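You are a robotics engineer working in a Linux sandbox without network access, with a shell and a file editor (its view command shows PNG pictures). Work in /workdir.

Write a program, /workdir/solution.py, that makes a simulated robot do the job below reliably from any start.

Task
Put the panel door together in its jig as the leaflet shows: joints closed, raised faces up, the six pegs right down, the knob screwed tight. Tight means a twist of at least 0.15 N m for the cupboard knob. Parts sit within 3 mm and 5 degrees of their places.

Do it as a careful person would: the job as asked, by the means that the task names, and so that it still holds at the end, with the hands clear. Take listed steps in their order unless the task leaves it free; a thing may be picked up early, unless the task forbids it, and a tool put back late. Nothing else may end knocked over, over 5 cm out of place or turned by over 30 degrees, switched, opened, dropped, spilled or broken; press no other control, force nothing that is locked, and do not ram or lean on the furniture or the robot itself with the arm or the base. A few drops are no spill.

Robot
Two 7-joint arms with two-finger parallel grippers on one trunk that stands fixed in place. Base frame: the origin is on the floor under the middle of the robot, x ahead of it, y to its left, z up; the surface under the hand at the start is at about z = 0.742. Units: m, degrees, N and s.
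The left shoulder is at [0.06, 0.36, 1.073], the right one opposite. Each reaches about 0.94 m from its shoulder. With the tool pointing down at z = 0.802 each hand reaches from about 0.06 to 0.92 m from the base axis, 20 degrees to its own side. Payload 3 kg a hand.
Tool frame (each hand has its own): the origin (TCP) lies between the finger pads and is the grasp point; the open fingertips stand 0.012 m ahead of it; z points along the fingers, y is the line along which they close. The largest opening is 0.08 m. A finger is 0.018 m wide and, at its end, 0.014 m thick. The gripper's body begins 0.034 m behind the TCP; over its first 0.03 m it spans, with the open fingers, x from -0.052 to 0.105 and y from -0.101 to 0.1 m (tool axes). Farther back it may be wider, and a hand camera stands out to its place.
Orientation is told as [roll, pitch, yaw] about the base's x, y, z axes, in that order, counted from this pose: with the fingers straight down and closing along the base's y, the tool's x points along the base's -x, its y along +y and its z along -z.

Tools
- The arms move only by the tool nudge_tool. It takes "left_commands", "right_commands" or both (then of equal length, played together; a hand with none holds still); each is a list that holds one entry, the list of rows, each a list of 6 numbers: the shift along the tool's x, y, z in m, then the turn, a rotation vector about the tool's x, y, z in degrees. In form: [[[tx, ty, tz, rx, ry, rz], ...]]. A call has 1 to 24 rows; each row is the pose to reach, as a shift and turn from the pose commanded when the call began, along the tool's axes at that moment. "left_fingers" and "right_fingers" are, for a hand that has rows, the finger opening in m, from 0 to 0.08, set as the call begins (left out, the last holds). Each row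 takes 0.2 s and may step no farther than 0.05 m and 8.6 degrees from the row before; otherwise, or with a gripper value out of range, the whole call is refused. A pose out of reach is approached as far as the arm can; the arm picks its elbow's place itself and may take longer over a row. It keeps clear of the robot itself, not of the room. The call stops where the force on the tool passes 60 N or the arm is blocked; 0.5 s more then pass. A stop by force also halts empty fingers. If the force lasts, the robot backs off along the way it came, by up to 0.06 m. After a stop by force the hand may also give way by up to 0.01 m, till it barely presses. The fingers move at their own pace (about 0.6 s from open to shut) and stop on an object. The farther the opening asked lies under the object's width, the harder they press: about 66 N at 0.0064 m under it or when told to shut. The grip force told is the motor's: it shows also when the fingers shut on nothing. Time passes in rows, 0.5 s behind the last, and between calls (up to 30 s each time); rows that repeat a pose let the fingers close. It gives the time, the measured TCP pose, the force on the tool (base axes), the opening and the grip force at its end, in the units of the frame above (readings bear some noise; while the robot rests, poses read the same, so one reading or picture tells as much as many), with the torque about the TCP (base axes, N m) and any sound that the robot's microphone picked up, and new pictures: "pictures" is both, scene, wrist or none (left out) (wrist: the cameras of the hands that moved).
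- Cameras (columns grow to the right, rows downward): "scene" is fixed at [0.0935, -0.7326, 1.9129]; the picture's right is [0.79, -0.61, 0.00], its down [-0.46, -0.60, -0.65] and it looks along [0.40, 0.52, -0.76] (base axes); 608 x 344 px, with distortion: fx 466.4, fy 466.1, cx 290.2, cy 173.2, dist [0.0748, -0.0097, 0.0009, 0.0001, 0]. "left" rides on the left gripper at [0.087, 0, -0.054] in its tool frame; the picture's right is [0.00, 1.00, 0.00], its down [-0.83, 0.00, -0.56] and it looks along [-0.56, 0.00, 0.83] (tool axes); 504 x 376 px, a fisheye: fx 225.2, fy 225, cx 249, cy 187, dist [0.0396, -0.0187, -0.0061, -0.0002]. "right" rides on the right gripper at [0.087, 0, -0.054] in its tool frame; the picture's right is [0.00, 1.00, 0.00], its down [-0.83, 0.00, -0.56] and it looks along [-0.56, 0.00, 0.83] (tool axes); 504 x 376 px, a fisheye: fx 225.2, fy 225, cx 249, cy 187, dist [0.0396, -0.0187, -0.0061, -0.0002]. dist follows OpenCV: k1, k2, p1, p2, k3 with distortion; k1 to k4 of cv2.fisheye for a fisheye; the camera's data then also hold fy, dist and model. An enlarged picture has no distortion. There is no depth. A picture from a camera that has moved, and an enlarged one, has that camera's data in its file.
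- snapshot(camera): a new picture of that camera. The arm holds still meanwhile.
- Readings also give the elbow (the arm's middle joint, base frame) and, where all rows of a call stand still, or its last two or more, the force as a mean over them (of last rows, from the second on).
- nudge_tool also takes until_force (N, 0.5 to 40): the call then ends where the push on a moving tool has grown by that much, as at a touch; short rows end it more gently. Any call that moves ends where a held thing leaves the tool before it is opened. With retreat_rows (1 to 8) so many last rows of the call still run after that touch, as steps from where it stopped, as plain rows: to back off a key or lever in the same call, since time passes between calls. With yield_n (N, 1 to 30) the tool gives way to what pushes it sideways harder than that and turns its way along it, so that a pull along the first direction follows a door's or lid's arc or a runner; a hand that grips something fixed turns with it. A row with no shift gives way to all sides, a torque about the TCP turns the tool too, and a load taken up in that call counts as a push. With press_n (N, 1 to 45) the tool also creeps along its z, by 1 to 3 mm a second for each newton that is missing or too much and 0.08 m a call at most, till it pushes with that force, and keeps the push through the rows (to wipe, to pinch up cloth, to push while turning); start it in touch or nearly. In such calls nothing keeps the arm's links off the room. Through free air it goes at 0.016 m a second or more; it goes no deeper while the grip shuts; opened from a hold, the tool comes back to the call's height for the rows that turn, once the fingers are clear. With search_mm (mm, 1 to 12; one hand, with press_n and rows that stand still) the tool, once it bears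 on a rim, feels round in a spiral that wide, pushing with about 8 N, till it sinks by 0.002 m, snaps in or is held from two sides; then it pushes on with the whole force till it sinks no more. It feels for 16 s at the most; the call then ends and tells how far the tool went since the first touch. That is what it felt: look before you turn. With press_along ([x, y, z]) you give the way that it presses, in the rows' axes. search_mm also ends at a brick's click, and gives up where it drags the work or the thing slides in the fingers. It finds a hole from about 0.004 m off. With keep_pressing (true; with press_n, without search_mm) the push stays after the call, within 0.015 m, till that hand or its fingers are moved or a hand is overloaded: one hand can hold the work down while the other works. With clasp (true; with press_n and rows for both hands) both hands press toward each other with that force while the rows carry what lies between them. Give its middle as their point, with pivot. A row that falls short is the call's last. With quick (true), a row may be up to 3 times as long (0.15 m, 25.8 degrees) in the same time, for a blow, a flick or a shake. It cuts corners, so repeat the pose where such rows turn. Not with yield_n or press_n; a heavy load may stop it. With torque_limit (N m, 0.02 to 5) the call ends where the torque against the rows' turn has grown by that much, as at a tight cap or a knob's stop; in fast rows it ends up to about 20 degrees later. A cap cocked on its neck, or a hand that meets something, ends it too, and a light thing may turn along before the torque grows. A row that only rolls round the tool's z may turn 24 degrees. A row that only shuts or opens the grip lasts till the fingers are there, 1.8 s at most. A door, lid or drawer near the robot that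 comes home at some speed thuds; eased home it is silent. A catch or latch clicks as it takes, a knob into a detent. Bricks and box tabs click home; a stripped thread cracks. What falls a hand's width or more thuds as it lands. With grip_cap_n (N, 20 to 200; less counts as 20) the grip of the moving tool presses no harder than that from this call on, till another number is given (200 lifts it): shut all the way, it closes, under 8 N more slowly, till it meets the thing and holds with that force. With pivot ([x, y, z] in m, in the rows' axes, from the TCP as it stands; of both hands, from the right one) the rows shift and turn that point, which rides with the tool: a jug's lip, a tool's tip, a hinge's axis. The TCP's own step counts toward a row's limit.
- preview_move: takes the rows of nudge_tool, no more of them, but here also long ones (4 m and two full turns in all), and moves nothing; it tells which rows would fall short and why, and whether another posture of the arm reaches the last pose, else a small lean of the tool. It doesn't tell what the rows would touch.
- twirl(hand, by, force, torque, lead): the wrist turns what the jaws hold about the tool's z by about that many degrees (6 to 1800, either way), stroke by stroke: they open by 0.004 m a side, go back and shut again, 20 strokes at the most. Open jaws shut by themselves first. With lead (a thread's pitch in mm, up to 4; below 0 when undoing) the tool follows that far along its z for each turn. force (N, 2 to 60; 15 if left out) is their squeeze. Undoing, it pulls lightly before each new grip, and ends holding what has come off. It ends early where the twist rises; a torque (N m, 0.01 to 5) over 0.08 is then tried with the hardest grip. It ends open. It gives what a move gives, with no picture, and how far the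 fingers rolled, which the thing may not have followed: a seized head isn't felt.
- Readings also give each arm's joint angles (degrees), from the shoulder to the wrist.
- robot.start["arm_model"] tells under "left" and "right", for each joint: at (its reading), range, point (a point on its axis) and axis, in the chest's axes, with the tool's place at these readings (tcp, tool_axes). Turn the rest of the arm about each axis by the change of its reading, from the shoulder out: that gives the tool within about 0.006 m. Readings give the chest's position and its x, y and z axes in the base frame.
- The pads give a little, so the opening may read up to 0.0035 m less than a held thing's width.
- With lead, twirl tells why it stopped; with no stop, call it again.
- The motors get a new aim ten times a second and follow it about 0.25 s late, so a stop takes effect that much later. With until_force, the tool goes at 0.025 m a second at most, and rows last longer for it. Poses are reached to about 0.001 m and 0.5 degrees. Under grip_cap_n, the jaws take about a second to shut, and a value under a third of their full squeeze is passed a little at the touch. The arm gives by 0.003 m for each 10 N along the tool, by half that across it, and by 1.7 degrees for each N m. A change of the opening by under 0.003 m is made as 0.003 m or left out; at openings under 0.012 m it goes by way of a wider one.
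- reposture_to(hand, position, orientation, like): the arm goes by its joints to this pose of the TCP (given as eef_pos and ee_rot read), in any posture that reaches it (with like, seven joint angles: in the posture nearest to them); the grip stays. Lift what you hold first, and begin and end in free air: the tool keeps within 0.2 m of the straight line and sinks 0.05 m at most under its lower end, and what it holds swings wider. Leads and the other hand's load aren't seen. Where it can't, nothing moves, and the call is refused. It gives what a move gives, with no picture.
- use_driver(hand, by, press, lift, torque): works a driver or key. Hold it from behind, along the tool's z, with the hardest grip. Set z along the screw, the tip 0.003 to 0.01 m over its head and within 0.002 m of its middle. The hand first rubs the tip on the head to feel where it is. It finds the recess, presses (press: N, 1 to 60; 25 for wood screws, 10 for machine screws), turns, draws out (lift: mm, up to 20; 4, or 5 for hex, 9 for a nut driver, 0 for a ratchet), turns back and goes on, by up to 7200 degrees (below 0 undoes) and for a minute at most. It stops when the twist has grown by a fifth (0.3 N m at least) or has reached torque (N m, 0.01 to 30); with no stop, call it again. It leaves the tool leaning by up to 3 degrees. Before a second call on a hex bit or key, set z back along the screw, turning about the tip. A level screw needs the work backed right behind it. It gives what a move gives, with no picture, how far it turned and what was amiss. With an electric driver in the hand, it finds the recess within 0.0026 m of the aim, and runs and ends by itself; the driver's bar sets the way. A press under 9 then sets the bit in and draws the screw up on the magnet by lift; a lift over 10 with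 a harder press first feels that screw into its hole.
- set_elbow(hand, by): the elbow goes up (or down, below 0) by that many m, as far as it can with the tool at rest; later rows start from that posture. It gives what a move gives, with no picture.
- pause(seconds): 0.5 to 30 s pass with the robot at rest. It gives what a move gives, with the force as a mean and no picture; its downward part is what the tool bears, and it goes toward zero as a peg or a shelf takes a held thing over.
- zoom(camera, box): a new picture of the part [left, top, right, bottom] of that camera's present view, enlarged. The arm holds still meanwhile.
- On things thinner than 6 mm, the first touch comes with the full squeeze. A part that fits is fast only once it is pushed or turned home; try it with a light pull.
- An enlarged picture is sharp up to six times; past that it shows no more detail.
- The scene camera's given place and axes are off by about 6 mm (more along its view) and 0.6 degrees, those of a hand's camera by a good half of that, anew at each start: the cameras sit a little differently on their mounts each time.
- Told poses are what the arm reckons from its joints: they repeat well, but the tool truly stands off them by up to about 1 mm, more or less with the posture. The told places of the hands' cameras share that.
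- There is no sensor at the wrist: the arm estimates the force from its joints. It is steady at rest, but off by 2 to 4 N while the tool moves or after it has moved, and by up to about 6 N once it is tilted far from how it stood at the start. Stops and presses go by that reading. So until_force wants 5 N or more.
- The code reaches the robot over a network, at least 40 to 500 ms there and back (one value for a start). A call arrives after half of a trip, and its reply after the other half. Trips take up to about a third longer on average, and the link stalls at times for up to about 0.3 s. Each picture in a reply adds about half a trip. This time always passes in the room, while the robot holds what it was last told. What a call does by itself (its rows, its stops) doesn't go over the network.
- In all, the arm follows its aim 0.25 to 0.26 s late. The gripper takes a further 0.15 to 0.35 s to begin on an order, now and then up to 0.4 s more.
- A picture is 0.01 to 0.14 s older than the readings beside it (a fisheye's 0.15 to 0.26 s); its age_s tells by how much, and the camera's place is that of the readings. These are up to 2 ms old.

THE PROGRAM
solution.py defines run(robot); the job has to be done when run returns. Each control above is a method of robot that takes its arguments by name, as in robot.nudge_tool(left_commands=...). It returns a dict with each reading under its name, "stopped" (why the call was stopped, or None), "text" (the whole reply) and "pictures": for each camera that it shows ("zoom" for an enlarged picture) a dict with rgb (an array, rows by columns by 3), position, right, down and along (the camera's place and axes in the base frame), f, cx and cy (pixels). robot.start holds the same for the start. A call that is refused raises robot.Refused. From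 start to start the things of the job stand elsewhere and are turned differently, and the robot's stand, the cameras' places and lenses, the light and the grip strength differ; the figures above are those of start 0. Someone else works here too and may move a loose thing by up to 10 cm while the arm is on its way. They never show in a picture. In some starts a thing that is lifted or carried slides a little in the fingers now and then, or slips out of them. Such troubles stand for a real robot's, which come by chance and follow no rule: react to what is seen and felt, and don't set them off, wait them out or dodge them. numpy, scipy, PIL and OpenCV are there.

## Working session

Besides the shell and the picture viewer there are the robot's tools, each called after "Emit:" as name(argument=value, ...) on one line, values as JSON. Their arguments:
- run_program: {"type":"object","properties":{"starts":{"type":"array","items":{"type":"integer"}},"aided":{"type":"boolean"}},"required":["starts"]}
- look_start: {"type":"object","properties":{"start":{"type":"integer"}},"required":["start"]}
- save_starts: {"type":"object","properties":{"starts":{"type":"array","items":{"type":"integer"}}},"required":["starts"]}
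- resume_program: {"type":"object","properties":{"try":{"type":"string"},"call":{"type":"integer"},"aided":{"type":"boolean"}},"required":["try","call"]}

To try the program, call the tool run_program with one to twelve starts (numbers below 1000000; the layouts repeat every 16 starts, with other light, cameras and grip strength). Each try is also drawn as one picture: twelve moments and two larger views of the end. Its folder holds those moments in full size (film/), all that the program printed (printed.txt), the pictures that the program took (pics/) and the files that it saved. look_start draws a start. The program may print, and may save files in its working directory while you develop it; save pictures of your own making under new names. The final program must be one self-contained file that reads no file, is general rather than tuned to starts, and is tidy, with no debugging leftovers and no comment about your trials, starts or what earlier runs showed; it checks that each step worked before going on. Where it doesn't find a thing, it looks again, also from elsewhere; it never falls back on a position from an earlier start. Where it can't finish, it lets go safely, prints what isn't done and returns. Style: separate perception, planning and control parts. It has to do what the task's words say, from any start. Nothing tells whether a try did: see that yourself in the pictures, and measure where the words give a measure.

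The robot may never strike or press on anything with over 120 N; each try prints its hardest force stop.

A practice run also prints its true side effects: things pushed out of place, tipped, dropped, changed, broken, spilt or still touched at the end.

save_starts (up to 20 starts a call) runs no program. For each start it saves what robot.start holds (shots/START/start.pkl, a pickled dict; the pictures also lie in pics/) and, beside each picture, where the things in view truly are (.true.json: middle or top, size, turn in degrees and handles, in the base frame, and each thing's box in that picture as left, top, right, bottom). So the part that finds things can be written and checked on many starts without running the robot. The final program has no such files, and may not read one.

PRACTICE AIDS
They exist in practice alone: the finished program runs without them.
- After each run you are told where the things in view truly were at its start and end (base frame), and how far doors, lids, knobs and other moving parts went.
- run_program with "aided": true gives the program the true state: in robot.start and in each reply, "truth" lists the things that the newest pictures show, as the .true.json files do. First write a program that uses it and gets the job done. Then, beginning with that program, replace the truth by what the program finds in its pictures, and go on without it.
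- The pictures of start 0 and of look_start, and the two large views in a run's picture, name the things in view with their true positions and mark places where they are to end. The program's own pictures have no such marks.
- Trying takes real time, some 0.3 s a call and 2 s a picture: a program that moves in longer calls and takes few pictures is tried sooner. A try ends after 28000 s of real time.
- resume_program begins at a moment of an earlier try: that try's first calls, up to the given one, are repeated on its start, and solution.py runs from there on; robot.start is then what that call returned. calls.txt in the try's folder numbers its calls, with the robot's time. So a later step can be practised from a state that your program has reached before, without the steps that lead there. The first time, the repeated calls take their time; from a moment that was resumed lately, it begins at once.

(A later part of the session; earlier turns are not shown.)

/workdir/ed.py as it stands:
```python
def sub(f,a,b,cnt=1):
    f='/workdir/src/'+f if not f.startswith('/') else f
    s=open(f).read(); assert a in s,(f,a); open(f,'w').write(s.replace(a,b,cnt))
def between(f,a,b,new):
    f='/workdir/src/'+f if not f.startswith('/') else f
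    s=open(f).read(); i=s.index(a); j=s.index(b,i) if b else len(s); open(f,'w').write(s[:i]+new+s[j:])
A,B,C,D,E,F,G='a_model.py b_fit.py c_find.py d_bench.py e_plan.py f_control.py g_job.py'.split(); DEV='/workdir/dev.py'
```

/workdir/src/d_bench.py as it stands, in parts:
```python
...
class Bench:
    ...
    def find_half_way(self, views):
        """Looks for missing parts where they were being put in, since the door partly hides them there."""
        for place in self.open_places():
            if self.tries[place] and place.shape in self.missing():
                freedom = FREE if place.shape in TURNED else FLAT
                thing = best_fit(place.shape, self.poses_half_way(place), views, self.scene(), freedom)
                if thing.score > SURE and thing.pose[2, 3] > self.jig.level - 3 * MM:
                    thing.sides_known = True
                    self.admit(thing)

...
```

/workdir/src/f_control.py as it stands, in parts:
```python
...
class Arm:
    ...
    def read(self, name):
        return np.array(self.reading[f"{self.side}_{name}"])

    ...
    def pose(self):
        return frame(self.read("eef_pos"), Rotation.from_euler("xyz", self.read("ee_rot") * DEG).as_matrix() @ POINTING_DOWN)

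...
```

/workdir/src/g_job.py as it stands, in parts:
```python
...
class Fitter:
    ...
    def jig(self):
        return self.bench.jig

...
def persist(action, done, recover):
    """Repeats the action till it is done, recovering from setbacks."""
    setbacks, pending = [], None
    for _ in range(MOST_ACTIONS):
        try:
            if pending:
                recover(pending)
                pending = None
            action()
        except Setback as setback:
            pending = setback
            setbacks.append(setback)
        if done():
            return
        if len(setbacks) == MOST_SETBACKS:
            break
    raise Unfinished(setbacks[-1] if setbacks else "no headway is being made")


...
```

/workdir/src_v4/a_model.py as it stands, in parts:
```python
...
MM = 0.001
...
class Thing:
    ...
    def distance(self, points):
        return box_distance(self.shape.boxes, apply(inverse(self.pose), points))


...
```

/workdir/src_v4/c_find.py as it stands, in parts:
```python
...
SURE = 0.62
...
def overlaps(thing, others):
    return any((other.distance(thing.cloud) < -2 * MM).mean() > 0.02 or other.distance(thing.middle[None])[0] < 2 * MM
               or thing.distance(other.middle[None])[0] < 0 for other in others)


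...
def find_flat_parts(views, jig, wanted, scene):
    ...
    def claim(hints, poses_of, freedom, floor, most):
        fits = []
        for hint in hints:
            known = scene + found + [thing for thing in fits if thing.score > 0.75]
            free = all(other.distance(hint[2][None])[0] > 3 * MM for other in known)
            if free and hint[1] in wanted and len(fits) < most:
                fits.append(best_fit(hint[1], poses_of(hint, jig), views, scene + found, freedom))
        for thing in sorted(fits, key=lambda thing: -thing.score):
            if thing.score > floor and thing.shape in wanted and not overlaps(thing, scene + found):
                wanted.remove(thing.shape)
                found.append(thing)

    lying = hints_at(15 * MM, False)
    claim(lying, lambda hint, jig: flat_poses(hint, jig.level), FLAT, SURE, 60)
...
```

```bash
cd /workdir && cat src/a_model.py src/b_fit.py
```

```text
"""Assembles a four-panel door in its jig with a two-armed robot.

The file has five parts: geometry and the model of the kit, perception, planning,
control, and the job itself. Lengths are metres, except in the tables of the kit's and the
hand's sizes, which are millimetres.
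"""
import itertools
from collections import Counter, namedtuple

import cv2
import numpy as np
from scipy.spatial.transform import Rotation

# ======================================================================================
# Geometry
# ======================================================================================

MM = 0.001
DEG = np.pi / 180
UP = np.array([0.0, 0.0, 1.0])


def frame(position=(0, 0, 0), rotation=None):
    pose = np.eye(4)
    pose[:3, 3] = position
    if rotation is not None:
        pose[:3, :3] = rotation
    return pose


def turn(vector):
    """Rotation matrix of a rotation vector in radians."""
    return cv2.Rodrigues(np.asarray(vector, float))[0]


def turn_vector(rotation):
    return Rotation.from_matrix(rotation).as_rotvec()


def yawed(degrees):
    return turn(UP * degrees * DEG)


def inverse(pose):
    return frame(-pose[:3, :3].T @ pose[:3, 3], pose[:3, :3].T)


def apply(pose, points):
    return np.asarray(points, float) @ pose[:3, :3].T + pose[:3, 3]


def shifted(pose, offset):
    return frame(pose[:3, 3] + offset, pose[:3, :3])


def turned_about(pose, point, vector):
    rotation = turn(vector)
    return frame(point + rotation @ (pose[:3, 3] - point), rotation @ pose[:3, :3])


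def unit(vector):
    return vector / (np.linalg.norm(vector, axis=-1, keepdims=True) + 1e-12)


def heading(vector):
    return np.arctan2(vector[1], vector[0]) / DEG


def wrapped(degrees):
    return (degrees + 180) % 360 - 180


def angle_between(a, b):
    return np.arccos(np.clip(a @ b, -1, 1)) / DEG


def ramp(value, low, high):
    return np.clip((value - low) / (high - low), 0, 1)


def square_to(vector, axis):
    """The direction of that part of the vector which is at right angles to the axis."""
    return unit(vector - (vector @ axis) * axis)


def swing(a, b):
    """Rotation vector of the shortest turn from direction a to direction b."""
    return unit(np.cross(a, b)) * angle_between(a, b) * DEG


def as_boxes(rows):
    """Rows of (x0, x1, y0, y1, z0, z1) in millimetres as an array [box, axis, low/high]."""
    return np.array(rows, float).reshape(-1, 3, 2) * MM


def surface_points(boxes, spacing):
    clouds = []
    for box in boxes:
        axes = [np.linspace(lo, hi, 1 + int(np.ceil((hi - lo) / spacing))) for lo, hi in box]
        grid = np.stack(np.meshgrid(*axes), -1).reshape(-1, 3)
        clouds.append(grid[((grid == box[:, 0]) | (grid == box[:, 1])).any(1)])
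    return np.concatenate(clouds)


def box_distance(boxes, points):
    """Signed distance of each point to the nearest of the boxes."""
    gap = np.maximum(boxes[None, :, :, 0] - points[:, None], points[:, None] - boxes[None, :, :, 1])
    return (np.linalg.norm(np.maximum(gap, 0), axis=2) + np.minimum(gap.max(2), 0)).min(1)


# ======================================================================================
# The kit
#
# The jig's frame has its origin on the board under the middle of the hinge stile's slotted
# face; x runs into that stile, y to the left and z up. A part's own frame has its origin
# under its middle, and the jig's axes once the part is in its place.
# ======================================================================================

def line(a, b):
    return np.array([a, b], float)


def rectangle(x, y, z):
    corners = [(-x, -y, z), (x, -y, z), (x, y, z), (-x, y, z)]
    return [line(corners[i - 1], corners[i]) for i in range(4)]


def lower_edges(x, y, z):
    return rectangle(x, y, 0) + [line((a, b, 0), (a, b, z)) for a in (-x, x) for b in (-y, y)]


def circle(x, y, z, radius):
    angles = np.linspace(0, 2 * np.pi, 13)
    radius /= np.cos(np.pi / 12)
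    return np.stack([x + radius * np.cos(angles), y + radius * np.sin(angles), np.full(13, z)], 1)


class Shape:
    """A flat-faced part: boxes for its bulk, edges that always show, and fainter ones."""

    def __init__(self, name, boxes, outline=(), detail=(), reversible=False):
        self.name = name
        self.boxes = as_boxes(boxes)
        self.reversible = reversible
        low, high = self.boxes[:, :, 0].min(0), self.boxes[:, :, 1].max(0)
        self.middle, self.size, self.height = (low + high) / 2, high - low, high[2]
        self.along, self.across = np.eye(3)[[0, 1] if self.size[0] > self.size[1] else [1, 0]]
        self.cloud = surface_points(self.boxes, 8 * MM if len(outline) else 1.0)
        self.radius = np.linalg.norm(self.cloud - self.middle, axis=1).max()
        samples = []
        for number, edge in enumerate([*outline, *detail]):
            for a, b in zip(edge[:-1], edge[1:]):
                count = max(1, int(np.linalg.norm(b - a) ** 0.7 / 1.5))
                samples += [[*(a + (b - a) * (k + 0.5) / count) * MM, *unit(b - a), number, len(edge) > 2]
                            for k in range(count)]
        self.samples = np.array(samples).reshape(-1, 8)
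        self.outline_count = len(outline)

    def edges_from(self, eye):
        """Points, tangents and edge numbers of the edges that show from this point of view."""
        points, of_hole = self.samples[:, :3], self.samples[:, 7] > 0
        grazed = of_hole & (unit(eye - points)[:, 2] < 0.25)
        shown = self.samples[~grazed & ~self.hides(points, eye, -0.3 * MM)]
        return shown[:, :3], shown[:, 3:6], shown[:, 6].astype(int)

    def hides(self, points, eye, margin):
        ray = (eye - points)[:, None] + 1e-12
        low = (self.boxes[None, :, :, 0] - margin - points[:, None]) / ray
        high = (self.boxes[None, :, :, 1] + margin - points[:, None]) / ray
        enters, leaves = np.minimum(low, high).max(2), np.maximum(low, high).min(2)
        return (np.maximum(enters, 0.005) < np.minimum(leaves, 1)).any(1)


class RoundShape(Shape):
    """A turned part, given by its profile of (radius, height) from the foot up."""

    def __init__(self, name, boxes, profile):
        super().__init__(name, boxes)
        self.profile = np.array(profile, float) * MM
        self.outline_count = 8
        angles = np.arange(12) * np.pi / 6
        heights = np.union1d(self.profile[:, 1], np.linspace(0, self.height, 8))
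        self.cloud = np.array([[r * np.cos(a), r * np.sin(a), z]
                               for z, r in zip(heights, self.radius_at(heights)) for a in angles])

    def radius_at(self, height):
        return np.interp(height, self.profile[:, 1], self.profile[:, 0], left=0, right=0)

    def edges_from(self, eye):
        profile = np.vstack([[0, 0], self.profile, [0, self.height]])
        along = unit(np.diff(profile, axis=0))
        normals = np.stack([along[:, 1], -along[:, 0]], 1)
        distance, bearing = np.hypot(eye[0], eye[1]) + 1e-9, np.arctan2(eye[1], eye[0])
        found = []
        for a, b, (nr, nz), (tr, tz) in zip(profile[:-1], profile[1:], normals, along):
            cosine = (nr * a[0] + nz * (a[1] - eye[2])) / (nr * distance + 1e-12)
            if abs(cosine) < 1:
                count = max(1, int(np.linalg.norm(b - a) / (2.5 * MM)))
                for k, side in itertools.product(range(count), (-1, 1)):
                    (r, z), phi = a + (b - a) * (k + 0.5) / count, bearing + side * np.arccos(cosine)
                    found.append([r * np.cos(phi), r * np.sin(phi), z, tr * np.cos(phi), tr * np.sin(phi), tz])
        for (r, z), below, above in zip(profile[1:-1], normals[:-1], normals[1:]):
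            if below[0] * above[1] > below[1] * above[0]:
                phis = np.linspace(0, 2 * np.pi, int(np.pi * r / MM), endpoint=False)
                sight = np.stack([distance * np.cos(phis - bearing) - r, np.full(len(phis), eye[2] - z)], 1)
                for phi in phis[(sight @ below) * (sight @ above) < 0]:
                    found.append([r * np.cos(phi), r * np.sin(phi), z, -np.sin(phi), np.cos(phi), 0])
        found = np.array(found).reshape(-1, 6)
        found = found[~self.hides(found[:, :3], eye, -0.3 * MM)]
        across = unit(np.cross(eye - self.middle, UP))
        offset = found[:, :3] - self.middle
        quarter = 2 * (offset @ across > 0) + (offset @ np.cross(across, eye - self.middle) > 0)
        return found[:, :3], found[:, 3:], quarter + 4 * (found[:, 5] == 0)

    def hides(self, points, eye, margin):
        ray = unit(eye - points)
        nearest = np.maximum(((self.middle - points) * ray).sum(1), 0)
        steps = np.maximum(nearest[:, None] + np.linspace(-self.radius, self.radius, 17), 1.5 * MM)
        path = points[:, None] + steps[..., None] * ray[:, None]
        radius = self.radius_at(path[..., 2])
        return ((radius > 0) & (np.hypot(path[..., 0], path[..., 1]) < radius + margin)).any(1)


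RAIL_Y = (130, 20, -130)
HOLE_DEPTH = 16
RAIL_LENGTH = 116
STUD = (-2, -45)
THREAD_LENGTH = 6.7 * MM
THREAD_PITCH = 1 * MM


def stile_shape(name, side):
    """A stile whose slot opens toward side (1 or -1) along x."""
    holes = [circle(side * (18 - HOLE_DEPTH), y, 20, 5.05) for y in RAIL_Y]
    slot = [line((side * 18, -140, z), (side * 18, 140, z)) for z in (7, 13)]
    boxes = [(-18, 18, -158, 158, 0, 20)]
    if side > 0:
        boxes.append((STUD[0] - 3, STUD[0] + 3, STUD[1] - 3, STUD[1] + 3, 20, 30))
    return Shape(name, boxes, rectangle(18, 158, 20) + holes, slot + lower_edges(18, 158, 20))


def rail_shape(name, half_width, grooves):
    half, tenon = RAIL_LENGTH / 2, half_width - 7
    outline = rectangle(half, half_width, 20)
    for end in (-1, 1):
        outline += [circle(end * (half + HOLE_DEPTH), 0, 12.5, 5.5),
                    line((end * 86, 2 - tenon, 11.5), (end * 86, tenon - 2, 11.5))]
        outline += [line((end * 60, y, 12.5), (end * 83, y, 12.5)) for y in (-tenon, tenon)]
    detail = [line((-half, side * half_width, z), (half, side * half_width, z)) for side in grooves for z in (7, 13)]
    boxes = [(-half, half, -half_width, half_width, 0, 20), (-86, 86, -tenon, tenon, 7.5, 11.5)]
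    return Shape(name, boxes, outline, detail + lower_edges(half, half_width, 20), len(grooves) == 2)


def panel_shape(name, half_length):
    boxes = [(-27.5, 27.5, -half_length, half_length, 7.5, 11.5),
             (-20.5, 20.5, 7 - half_length, half_length - 7, 0, 7.5),
             (-13, 13, 15 - half_length, half_length - 15, 11.5, 18)]
    detail = rectangle(20.5, half_length - 7, 12.3) + rectangle(13, half_length - 15, 18)
    return Shape(name, boxes, rectangle(27.5, half_length, 11.5), detail, True)


def muntin_shape(name, half_length):
    body = half_length - 6
    tips = [line((-4, y, 11.5), (4, y, 11.5)) for y in (-half_length, half_length)]
    grooves = [line((x, -body, z), (x, body, z)) for x in (-14, 14) for z in (7, 13)]
    boxes = [(-14, 14, -body, body, 0, 19.5), (-7, 7, -half_length, half_length, 7.5, 11.5)]
    return Shape(name, boxes, rectangle(14, body, 19.5) + tips, grooves + lower_edges(14, body, 19.5), True)


HINGE_STILE = stile_shape("hinge stile", -1)
KNOB_STILE = stile_shape("knob stile", 1)
LOCK_RAIL = rail_shape("lock rail", 22, (-1, 1))
END_RAIL = rail_shape("end rail", 18, (-1,))
SHORT_PANEL = panel_shape("short panel", 40.5)
LONG_PANEL = panel_shape("long panel", 60.5)
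SHORT_MUNTIN = muntin_shape("short muntin", 40.5)
LONG_MUNTIN = muntin_shape("long muntin", 60.5)
PEG = RoundShape("peg", [(-5, 5, -5, 5, 0, 40)], [(3, 0), (4.8, 5), (4.8, 40)])
KNOB = RoundShape("knob", [(-14, 14, -9, 9, 0, 30), (-9, 9, -14, 14, 0, 30)],
                  [(9, 0), (9, 3.5), (7, 7), (7, 13), (14, 15.5), (14, 24), (12.5, 26), (8, 28.5), (2, 30)])

STILES = (HINGE_STILE, KNOB_STILE)
RAILS = (END_RAIL, LOCK_RAIL)
PANELS = (SHORT_PANEL, LONG_PANEL)
MUNTINS = (SHORT_MUNTIN, LONG_MUNTIN)
TURNED = (PEG, KNOB)

BOARD = Shape("board", [(-282, 56, -440, 440, -12, 0)])
TABLE = Shape("table", [(-320, 500, -620, 620, -80, -12)])
FENCE = Shape("fence", [(36, 52, -176, 176, 0, 17), (2, 36, -176, -158, 0, 17), (2, 36, 158, 176, 0, 17)])
HOLDER = Shape("peg holder", [(-47, 27, 244, 362, 0, 16)])
HOLDER_HOLES = [(x, y, 2) for x in (-31, 11) for y in (261, 303, 345)]
LEAFLET = Shape("leaflet", [(0, 100, -210, 210, 0, 310)], [line((0, y, 12), (0, y, 280)) for y in (-210, 210)])
LEAFLET_BOUNDS = Shape("room for the leaflet", [(-8, 100, -300, 300, 0, 320)])
HINGE_POSE = frame([18 * MM, 0, 0])
LEAFLET_POSE = frame(np.array([76, 0, -12]) * MM, turn([0, 30 * DEG, 0]))


class Thing:
    """A shape at a pose in the base frame."""

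    def __init__(self, shape, pose):
        self.shape = shape
        self.pose = pose
        self.score = 0.0
        self.sides_known = shape is not END_RAIL

    @property
    def middle(self):
        return apply(self.pose, self.shape.middle)

    @property
    def tilt(self):
        return angle_between(self.pose[:3, 2], UP)

    @property
    def toppled(self):
        return self.tilt > 50

    @property
    def cloud(self):
        return apply(self.pose, self.shape.cloud)

    def distance(self, points):
        return box_distance(self.shape.boxes, apply(inverse(self.pose), points))


class Jig:
    """The board and all that is fixed on and around it. Its own coordinates are millimetres."""

    def __init__(self, pose):
        self.pose = pose
        self.level = pose[2, 3]
        self.inward, self.leftward = pose[:3, 0], pose[:3, 1]
        self.board, self.table, self.holder = Thing(BOARD, pose), Thing(TABLE, pose), Thing(HOLDER, pose)
        self.fixtures = [Thing(FENCE, pose), self.holder]

    def at(self, x, y, z=0.0, yaw=0.0):
        return self.pose @ frame(np.array([x, y, z]) * MM, yawed(yaw))

    def local(self, points):
        return apply(inverse(self.pose), points) / MM

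    def ground(self, point):
        """The height at which a peg stands here: in the holder, on the board or on the table."""
        x, y, _ = self.local(point) * MM
        for shape, height in ((HOLDER, HOLDER_HOLES[0][2] * MM), (BOARD, 0.0)):
            if (np.abs([x, y] - shape.middle[:2]) < shape.size[:2] / 2).all():
                return self.level + height
        return self.level + TABLE.height

    def open_ground(self, points):
        """Whether a loose thing can lie at these points: on the table and not under the leaflet."""
        x, y, _ = np.moveaxis(self.local(points), -1, 0)
        return (x > -300) & (np.abs(y) < 580) & (x < np.where(np.abs(y) < 160, 70, 220))


# Where a part belongs in the jig and, for a flat one, the x from which it is slid home.
Place = namedtuple("Place", "shape x y z yaw start", defaults=(0, 0, None))

RAIL_PLACES = [Place(END_RAIL, -58, RAIL_Y[0], start=-90), Place(LOCK_RAIL, -58, RAIL_Y[1], start=-90),
               Place(END_RAIL, -58, RAIL_Y[2], yaw=180, start=-90)]
PANEL_PLACES = [Place(shape, x, y, start=-175) for x in (-22, -94) for shape, y in ((SHORT_PANEL, 77), (LONG_PANEL, -57))]
STILE_PLACE = Place(KNOB_STILE, -134, 0, start=-166)
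KNOB_PLACE = Place(KNOB, STILE_PLACE.x + STUD[0], STUD[1], z=20)
LEAFLET_STEPS = [
    RAIL_PLACES,
    PANEL_PLACES[:2],
    [Place(SHORT_MUNTIN, -58, 77, start=-162), Place(LONG_MUNTIN, -58, -57, start=-162)],
    PANEL_PLACES[2:],
    [STILE_PLACE],
    [Place(PEG, x, y) for x in (HOLE_DEPTH, -RAIL_LENGTH - HOLE_DEPTH) for y in RAIL_Y[::-1]],
    [KNOB_PLACE],
]
PLACES = sum(LEAFLET_STEPS, [])


# ======================================================================================
# The hand, in its tool frame
# ======================================================================================

POINTING_DOWN = np.diag([-1.0, 1.0, -1.0])
FINGERTIP = 12 * MM
FINGER_HALF_WIDTH = 9 * MM
WIDEST_OPENING = 80 * MM
PALM = Shape("palm", [(-24, 24, -103, 103, -130, -37)])
HAND_BODY = Shape("hand", [(-24, 24, -103, 103, -130, -40), (-53, -24, -19, 19, -95, -46),
                           (24, 108, -18, 18, -110, -36), (-60, 60, -60, 60, -270, -130)])


def fingers_shape(opening):
    half = opening / MM / 2
    right = [(-9, 9, half, half + 14.5, -8, 12), (-10, 10, half + 6, half + 21, -18, -8),
             (-11, 11, half + 6, half + 28, -42, -18)]
    return Shape("fingers", right + [(x0, x1, -y1, -y0, z0, z1) for x0, x1, y0, y1, z0, z1 in right])


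# ======================================================================================
# Perception: cameras, and fitting shapes to the edges in their pictures
# ======================================================================================

FREE = np.diag([10 * MM] * 3 + [15 * DEG] * 3)
LEVEL = FREE * [1, 1, 1, 0, 0, 1]
FLAT = FREE * [1, 1, 0, 0, 0, 1]
LEVEL_PLAY = 10 * MM
MOUNT_PLAY = np.array([3 * MM, 3 * MM, 6 * MM, 0.35 * DEG, 0.35 * DEG, 0.35 * DEG])


class Camera:
    """A hand camera: how it sits on its mount, against how it is said to sit."""

    def __init__(self):
        self.correction = np.zeros(6)


class View:
    """One picture, with the camera and the hand as they stood when it was taken."""

    def __init__(self, picture, camera, tool, opening):
        left, _, right = np.linalg.svd(np.array([picture[k] for k in ("right", "down", "along")], float).T)
        self.told = frame(picture["position"], left @ right)
        self.camera = camera
        self.rgb = cv2.GaussianBlur(np.asarray(picture["rgb"], np.float32), (0, 0), 0.6)
        self.size = np.array(self.rgb.shape[1::-1])
        self.focal = np.array([picture["f"], picture.get("fy", picture["f"])], float)
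        self.centre = np.array([picture["cx"], picture["cy"]], float) - 0.5
        self.fisheye = list(picture["dist"]) if picture.get("model") == "fisheye" else None
        self.hand = [Thing(fingers_shape(opening + 4 * MM), tool), Thing(PALM, tool)]

    @property
    def pose(self):
        return self.told @ frame(self.camera.correction[:3], turn(self.camera.correction[3:]))

    @property
    def eye(self):
        return apply(self.told, self.camera.correction[:3])

    def project(self, points):
        return self.project_local(apply(inverse(self.pose), points))

    def project_local(self, local):
        if self.fisheye is None:
            return local[..., :2] / np.maximum(local[..., 2:], 1e-4) * self.focal + self.centre
        radius = np.hypot(local[..., 0], local[..., 1]) + 1e-12
        theta = np.arctan2(radius, local[..., 2])
        bent = theta * np.polyval([*self.fisheye[::-1], 1], theta ** 2)
        bent = np.where(theta < 1.05, bent, 5.0)
        return local[..., :2] * (bent / radius)[..., None] * self.focal + self.centre

    def colours(self, pixels):
        pixels = np.clip(pixels, -9, 9000).astype(np.float32)
        return cv2.remap(self.rgb, pixels, None, cv2.INTER_LINEAR, borderMode=cv2.BORDER_REPLICATE)

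    def contains(self, pixels, border=3):
        return ((pixels > border) & (pixels < self.size - 1 - border)).all(-1)

    def shows(self, points, scene=()):
        """Which points are in the picture and hidden neither by the hand nor by the scene."""
        shown = self.contains(self.project(points))
        eye = self.eye
        for other, margin in [(part, 3 * MM) for part in self.hand] + [(thing, 0.0) for thing in scene]:
            offset = np.cross(unit(points - eye), other.middle - eye)
            test = np.flatnonzero(shown & (np.linalg.norm(offset, axis=1) < other.shape.radius + margin))
            if len(test):
                back = inverse(other.pose)
                shown[test] = ~other.shape.hides(apply(back, points[test]), apply(back, eye), margin)
        return shown


def contrast(change):
    """How striking a relative change of colour is; changes of hue count more than shading."""
    shade = change.mean(-1, keepdims=True)
    return np.sqrt(shade[..., 0] ** 2 + 2 * ((change - shade) ** 2).sum(-1))


def saturated(strength, half=0.1):
    return strength ** 2 / (strength ** 2 + half ** 2)


class EdgeScan:
    """Scan lines laid across a thing's predicted edges in one view, and the edges on them."""

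    BINS = np.arange(-12, 13)

    def __init__(self, view, thing, scene, reach):
        points, tangents, numbers = thing.shape.edges_from(apply(inverse(thing.pose), view.eye))
        points, tangents = apply(thing.pose, points), tangents @ thing.pose[:3, :3].T
        keep = view.shows(points, [other for other in scene if other is not thing])
        self.view, self.points, self.numbers = view, points[keep], numbers[keep]
        self.outline = self.numbers < thing.shape.outline_count
        if thing.toppled and thing.shape not in TURNED:
            self.outline = (np.abs(tangents[keep, 2]) < 0.5) & (self.points[:, 2] > thing.middle[2] + 7 * MM)
        self.sides = {number for number in set(self.numbers[self.outline]) if keep[numbers == number].mean() > 0.3}
        if keep.any():
            self._scan(tangents[keep], reach)

    def _scan(self, tangents, reach):
        probes = self.view.project(self.points[:, None] + np.vstack([np.zeros(3), np.eye(3) * 1e-5]))
        pixels, slope = probes[:, 0], (probes[:, 1:] - probes[:, :1]) / 1e-5
        along = np.einsum("ni,nij->nj", tangents, slope)
        normals = unit(along)[:, ::-1] * [1, -1]
        gradient = np.einsum("nij,nj->ni", slope, normals)
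        scale = np.linalg.norm(gradient, axis=1)
        step = np.maximum(reach * scale / 10, 0.7)
        grid = pixels[:, None] + self.BINS[:, None] * (step[:, None] * normals)[:, None]
        profile = sum(self.view.colours(grid + k * MM * along[:, None]) for k in (-1, -0.5, 0, 0.5, 1)) / 5
        before, after = profile[:, :-4] + profile[:, 1:-3], profile[:, 3:-1] + profile[:, 4:]
        strength = contrast((after - before) / (2 * profile.mean(1, keepdims=True) + 20))
        a, b, c = strength[:, :-2], strength[:, 1:-1], strength[:, 2:]
        metres_per_bin = (step / scale)[:, None]
        self.peaks = np.where((b > a) & (b >= c), b, 0)
        self.offsets = (self.BINS[3:-3] + np.clip((c - a) / (2 * np.maximum(2 * b - a - c, 1e-9)), -1, 1)) * metres_per_bin
        self.directions = gradient / scale[:, None]
        self.noise = np.hypot(0.35 / scale, 0.15 * MM)

    def match(self, expected, spread):
        """Offset and strength of the likeliest edge on each line."""
        spread = np.maximum(spread, 2 * self.noise)[:, None]
        merit = saturated(self.peaks, 0.25) * np.exp(-0.5 * ((self.offsets - expected[:, None]) / spread) ** 2)
        best = np.arange(len(merit)), merit.argmax(1)
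        return self.offsets[best], self.peaks[best]

    def motion(self, centre):
        """How the edges move across the lines per shift of the thing and turn about centre."""
        return np.hstack([self.directions, np.cross(self.points - centre, self.directions)])


def fit(things, views, scene, freedom, reaches=(4 * MM, 2 * MM, MM), cameras=()):
    """Moves the things till their edges meet those seen.

    The columns of freedom are the shifts and turns that a thing may make, at their likely size.
    Cameras that are given are corrected as well, and the things may then all rise or sink together.
    """
    slots = {item: 6 * index + np.arange(6) for index, item in enumerate([*things, *cameras])}
    total = np.concatenate([np.zeros(6 * len(things)), *(camera.correction / MOUNT_PLAY for camera in cameras), [0]])
    for reach in reaches:
        terms = []
        for thing, view in itertools.product(things, views):
            scan = EdgeScan(view, thing, scene, 1.5 * reach)
            if len(scan.points):
                jacobian, unknowns = scan.motion(thing.middle) @ freedom, slots[thing]
                if cameras:
                    mount = -scan.motion(view.eye) @ np.kron(np.eye(2), view.told[:3, :3]) * MOUNT_PLAY
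                    jacobian = np.hstack([jacobian, mount, scan.directions[:, 2:] * LEVEL_PLAY])
                    unknowns = np.r_[unknowns, slots[view.camera], -1]
                terms.append((scan, jacobian, unknowns))
        change = likeliest_change(terms, total, reach)
        total += change
        for thing in things:
            twist = freedom @ change[slots[thing]]
            thing.pose = shifted(turned_about(thing.pose, thing.middle, twist[3:]), twist[:3] + UP * change[-1] * LEVEL_PLAY)
        for camera in cameras:
            camera.correction = total[slots[camera]] * MOUNT_PLAY


def likeliest_change(terms, total, reach):
    """Robust least squares: the change of the unknowns, each likely to be within 1, that lays the edges on those seen."""
    change = np.zeros(len(total))
    for spread in reach * np.array([0.8, 0.6, 0.45, 0.3]):
        normal, pull = np.eye(len(total)), -(total + change)
        for scan, jacobian, unknowns in terms:
            expected = jacobian @ change[unknowns]
            offset, strength = scan.match(expected, spread)
            miss = offset - expected
            weight = saturated(strength) * np.where(scan.outline, 1, 0.25) / scan.noise ** 2
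            weight /= (1 + (miss / np.maximum(1.5 * spread, 2 * scan.noise)) ** 2) ** 2
            normal[np.ix_(unknowns, unknowns)] += jacobian.T @ (jacobian * weight[:, None])
            pull[unknowns] += jacobian.T @ (weight * miss)
        change += np.linalg.solve(normal, pull)
    return change


def support(thing, views, scene):
    """From 0 to 1, how well the pictures bear out all sides of the outline; None if unseen."""
    found, weights, numbers, sides = [], [], [], set()
    for view in views:
        scan = EdgeScan(view, thing, scene, 2 * MM)
        if scan.sides:
            offset, strength = scan.match(np.zeros(len(scan.points)), 0.5 * MM)
            found.append((saturated(strength) * np.exp(-(offset / (0.4 * MM + 2 * scan.noise)) ** 4))[scan.outline])
            weights.append(scan.noise[scan.outline] ** -2)
            numbers.append(scan.numbers[scan.outline])
            sides |= scan.sides
    if sum(map(len, found)) < 10:
        return None
    found, weights, numbers = map(np.concatenate, (found, weights, numbers))
    scores = sorted(np.average(found[numbers == side], weights=weights[numbers == side]) for side in sides)
    return float(np.average(found, weights=weights) + np.mean(scores[:max(1, len(scores) // 3)])) / 2
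```

```bash
cd /workdir && cat rv.py; ls runs | tail -12; awk -F'[][ ]' '$2>=285 && $2<=340' runs/033*138*/log.txt | grep -v joints | cut -c1-200 | head -40
```

```text
exec(open('/workdir/off.py').read())
SH={x.name:x for x in (*STILES,*RAILS,*PANELS,*MUNTINS,*TURNED)}
def stream(f):
    with open(f,'rb') as fh:
        while True:
            try: yield pickle.load(fh)
            except EOFError: return
def rdir(r): return glob.glob(f'/workdir/runs/{r}*')[0]
def views(r,lo=0,hi=1e9):
    out={}
    for n,side,p,pose,op,corr in stream(rdir(r)+'/views.pkl'):
        if lo<=n<=hi:
            p['rgb']=cv2.imdecode(p['rgb'],1)[...,::-1]; c=Camera(); c.correction=corr; out[n]=View(p,c,pose,op); out[n].side=side
    return out
def states(r): return dict(stream(rdir(r)+'/states.pkl'))
def bench_at(r,n):
    S=states(r); st=S[max(k for k in S if k<=n)]
    def mk(d):
        t=Thing(SH[d[0]],d[1]); t.sides_known=d[2]; return t
    b=Bench(Jig(st['jig'])); b.hinge.pose=st['hinge']; b.loose=[mk(d) for d in st['loose']]; b.fitted={PLACES[i]:mk(d) for i,d in st['fitted'].items()}
    if st.get('leaflet',(0,))[0]: b.leaflet=Thing(LEAFLET,st['leaflet'][1])
    return b
ST=pickle.load(open('/workdir/shots/0/start.pkl','rb')); RS=[Reach(h,ST) for h in('left','right')]
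031_start127
032_start121
033_start128
033_start132
033_start133
033_start134
033_start136
033_start138
033_start139
033_start140
033_start141
033_start143
[285 494s]    refit long muntin@[-261.2 -399.9    0. ] yaw -14.1 tilt 0 s0.93 moved [-0.1 -0.1  0. ] [ 0.   0.  -0.1]
[287 498s]    feel False left [-0.  -0.6 -0.2] F [-0.7 -1.6  1.7]
[289 501s] PRACTICE DROP long muntin 5 13 [-217.2 -247.9   42. ]
[293 507s] SETBACK the long muntin slipped out of the fingers
[294 508s] FIND AGAIN ['long muntin']
[308 522s]    refit knob@[-243. -194.    0.] yaw 1.0 tilt 0 s0.18 moved [0. 0. 0.] [0. 0. 0.]
[308 522s]    found long muntin@[-53.  -53.7 -12.8] yaw -0.3 tilt 48 s0.96 
[308 522s]    found knob@[-253.2 -190.7    0. ] yaw 0.9 tilt 0 s0.69 
[308 522s] LINE_UP long muntin@[-53.  -53.7 -12.8] yaw -0.3 tilt 48 s0.96 ->(-58,-57)
[308 522s] MAKE_ROOM long muntin@[-53.  -53.7 -12.8] yaw -0.3 tilt 48 s0.96
[308 522s] SETBACK the long muntin cannot be got at
[309 532s] FIND AGAIN ['long muntin']
```

```bash
cd /workdir && cp -r src src_v5 && cat > e2.py <<'EOF'
exec(open('ed.py').read())
sub(C,"""            if thing.score > floor and thing.shape in wanted and not overlaps(thing, scene + found):
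                wanted.remove(thing.shape)
                found.append(thing)

    lying""","""            sunken = (jig.board.distance(thing.cloud) < -4 * MM).mean() > 0.03
            if thing.score > floor and thing.shape in wanted and not sunken and not overlaps(thing, scene + found):
                wanted.remove(thing.shape)
                found.append(thing)

    lying""")
sub(D,"if thing.score > SURE and thing.pose[2, 3] > self.jig.level - 3 * MM:","if thing.score > SURE and not thing.toppled and thing.pose[2, 3] > self.jig.level - 3 * MM:")
sub(G,"""            pending = setback
            setbacks.append(setback)
""","""            print(f"Setback: {setback}.")
            pending = setback
            setbacks.append(setback)
""")
EOF
python e2.py && cat t38.py && cat off.py | head -30 && cat par.sh
```

```text
exec(open('rv.py').read())
import sys
ims=[]
r=sys.argv[1]
V=views(r,int(sys.argv[2]),int(sys.argv[-1]))
for n in map(int,sys.argv[2:]):
    v=V[n]
    ims.append(cv2.resize(v.rgb.clip(0,255).astype(np.uint8)[::-1,::-1],(500,int(500*v.size[1]/v.size[0])),interpolation=cv2.INTER_CUBIC))
sheet(ims,min(3,len(ims)))
import glob,pickle,time,sys
from PIL import Image
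for f in sorted(glob.glob('/workdir/src/*.py')): exec(compile(open(f).read(),f,'exec'))
np.set_printoptions(precision=2,suppress=True,linewidth=170)
NAMES={'knob stile':(KNOB_STILE,90),'end rail':(END_RAIL,90),'lock rail':(LOCK_RAIL,90),'short raised panel':(SHORT_PANEL,90),'long raised panel':(LONG_PANEL,90),'short muntin':(SHORT_MUNTIN,90),'long muntin':(LONG_MUNTIN,90),'drawbore peg':(PEG,0)}
STARTS=[0,2,3,4,6,8,9,10,12,13,14,15]
def dataset(s):
    d=pickle.load(open(f'/workdir/data/{s}.pkl','rb')); cams={'left':Camera(),'right':Camera()}; V=[]
    for p in d['pics']:
        v=View(p,cams[p['hand']],frame(p['tcp'],Rotation.from_euler('xyz',p['rot'],degrees=True).as_matrix()@POINTING_DOWN),0.08); v.tag=p['tag']; v.side=p['hand']; V.append(v)
    T=[]
    for t in d['truth']:
        sh,dy=NAMES[t['name']]; th=Thing(sh,frame([*t['centre'][:2],t['foot_top_z'][0]],yawed(t['yaw']+dy))); th.true=t; T.append(th)
    return d,cams,V,T
def draw(view,things,scene=None,sc=1):
    im=cv2.resize(view.rgb.clip(0,255).astype(np.uint8),None,fx=sc,fy=sc,interpolation=cv2.INTER_CUBIC)
    for t in things:
        s=EdgeScan(view,t,things if scene is None else scene,2*MM)
        for (u,v),o in zip((view.project(s.points)+.5)*sc-.5,s.outline): cv2.circle(im,(int(round(u)),int(round(v))),1,(0,255,255) if o else (255,0,255),-1)
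    return im[::-1,::-1]
def sheet(ims,cols,out='/workdir/pics/m1.png'):
    w=max(i.shape[1] for i in ims);h=max(i.shape[0] for i in ims)
    W=Image.new('RGB',(w*cols,h*((len(ims)+cols-1)//cols)))
    for k,i in enumerate(ims): W.paste(Image.fromarray(np.ascontiguousarray(i)),(w*(k%cols),h*(k//cols)))
    W.save(out)
#!/bin/bash
export OMP_NUM_THREADS=1 OPENBLAS_NUM_THREADS=1
python $1 0 2 3 4 6 8 > o1.txt 2>&1 & python $1 9 10 12 13 14 15 > o2.txt 2>&1; wait; cat o1.txt o2.txt
```

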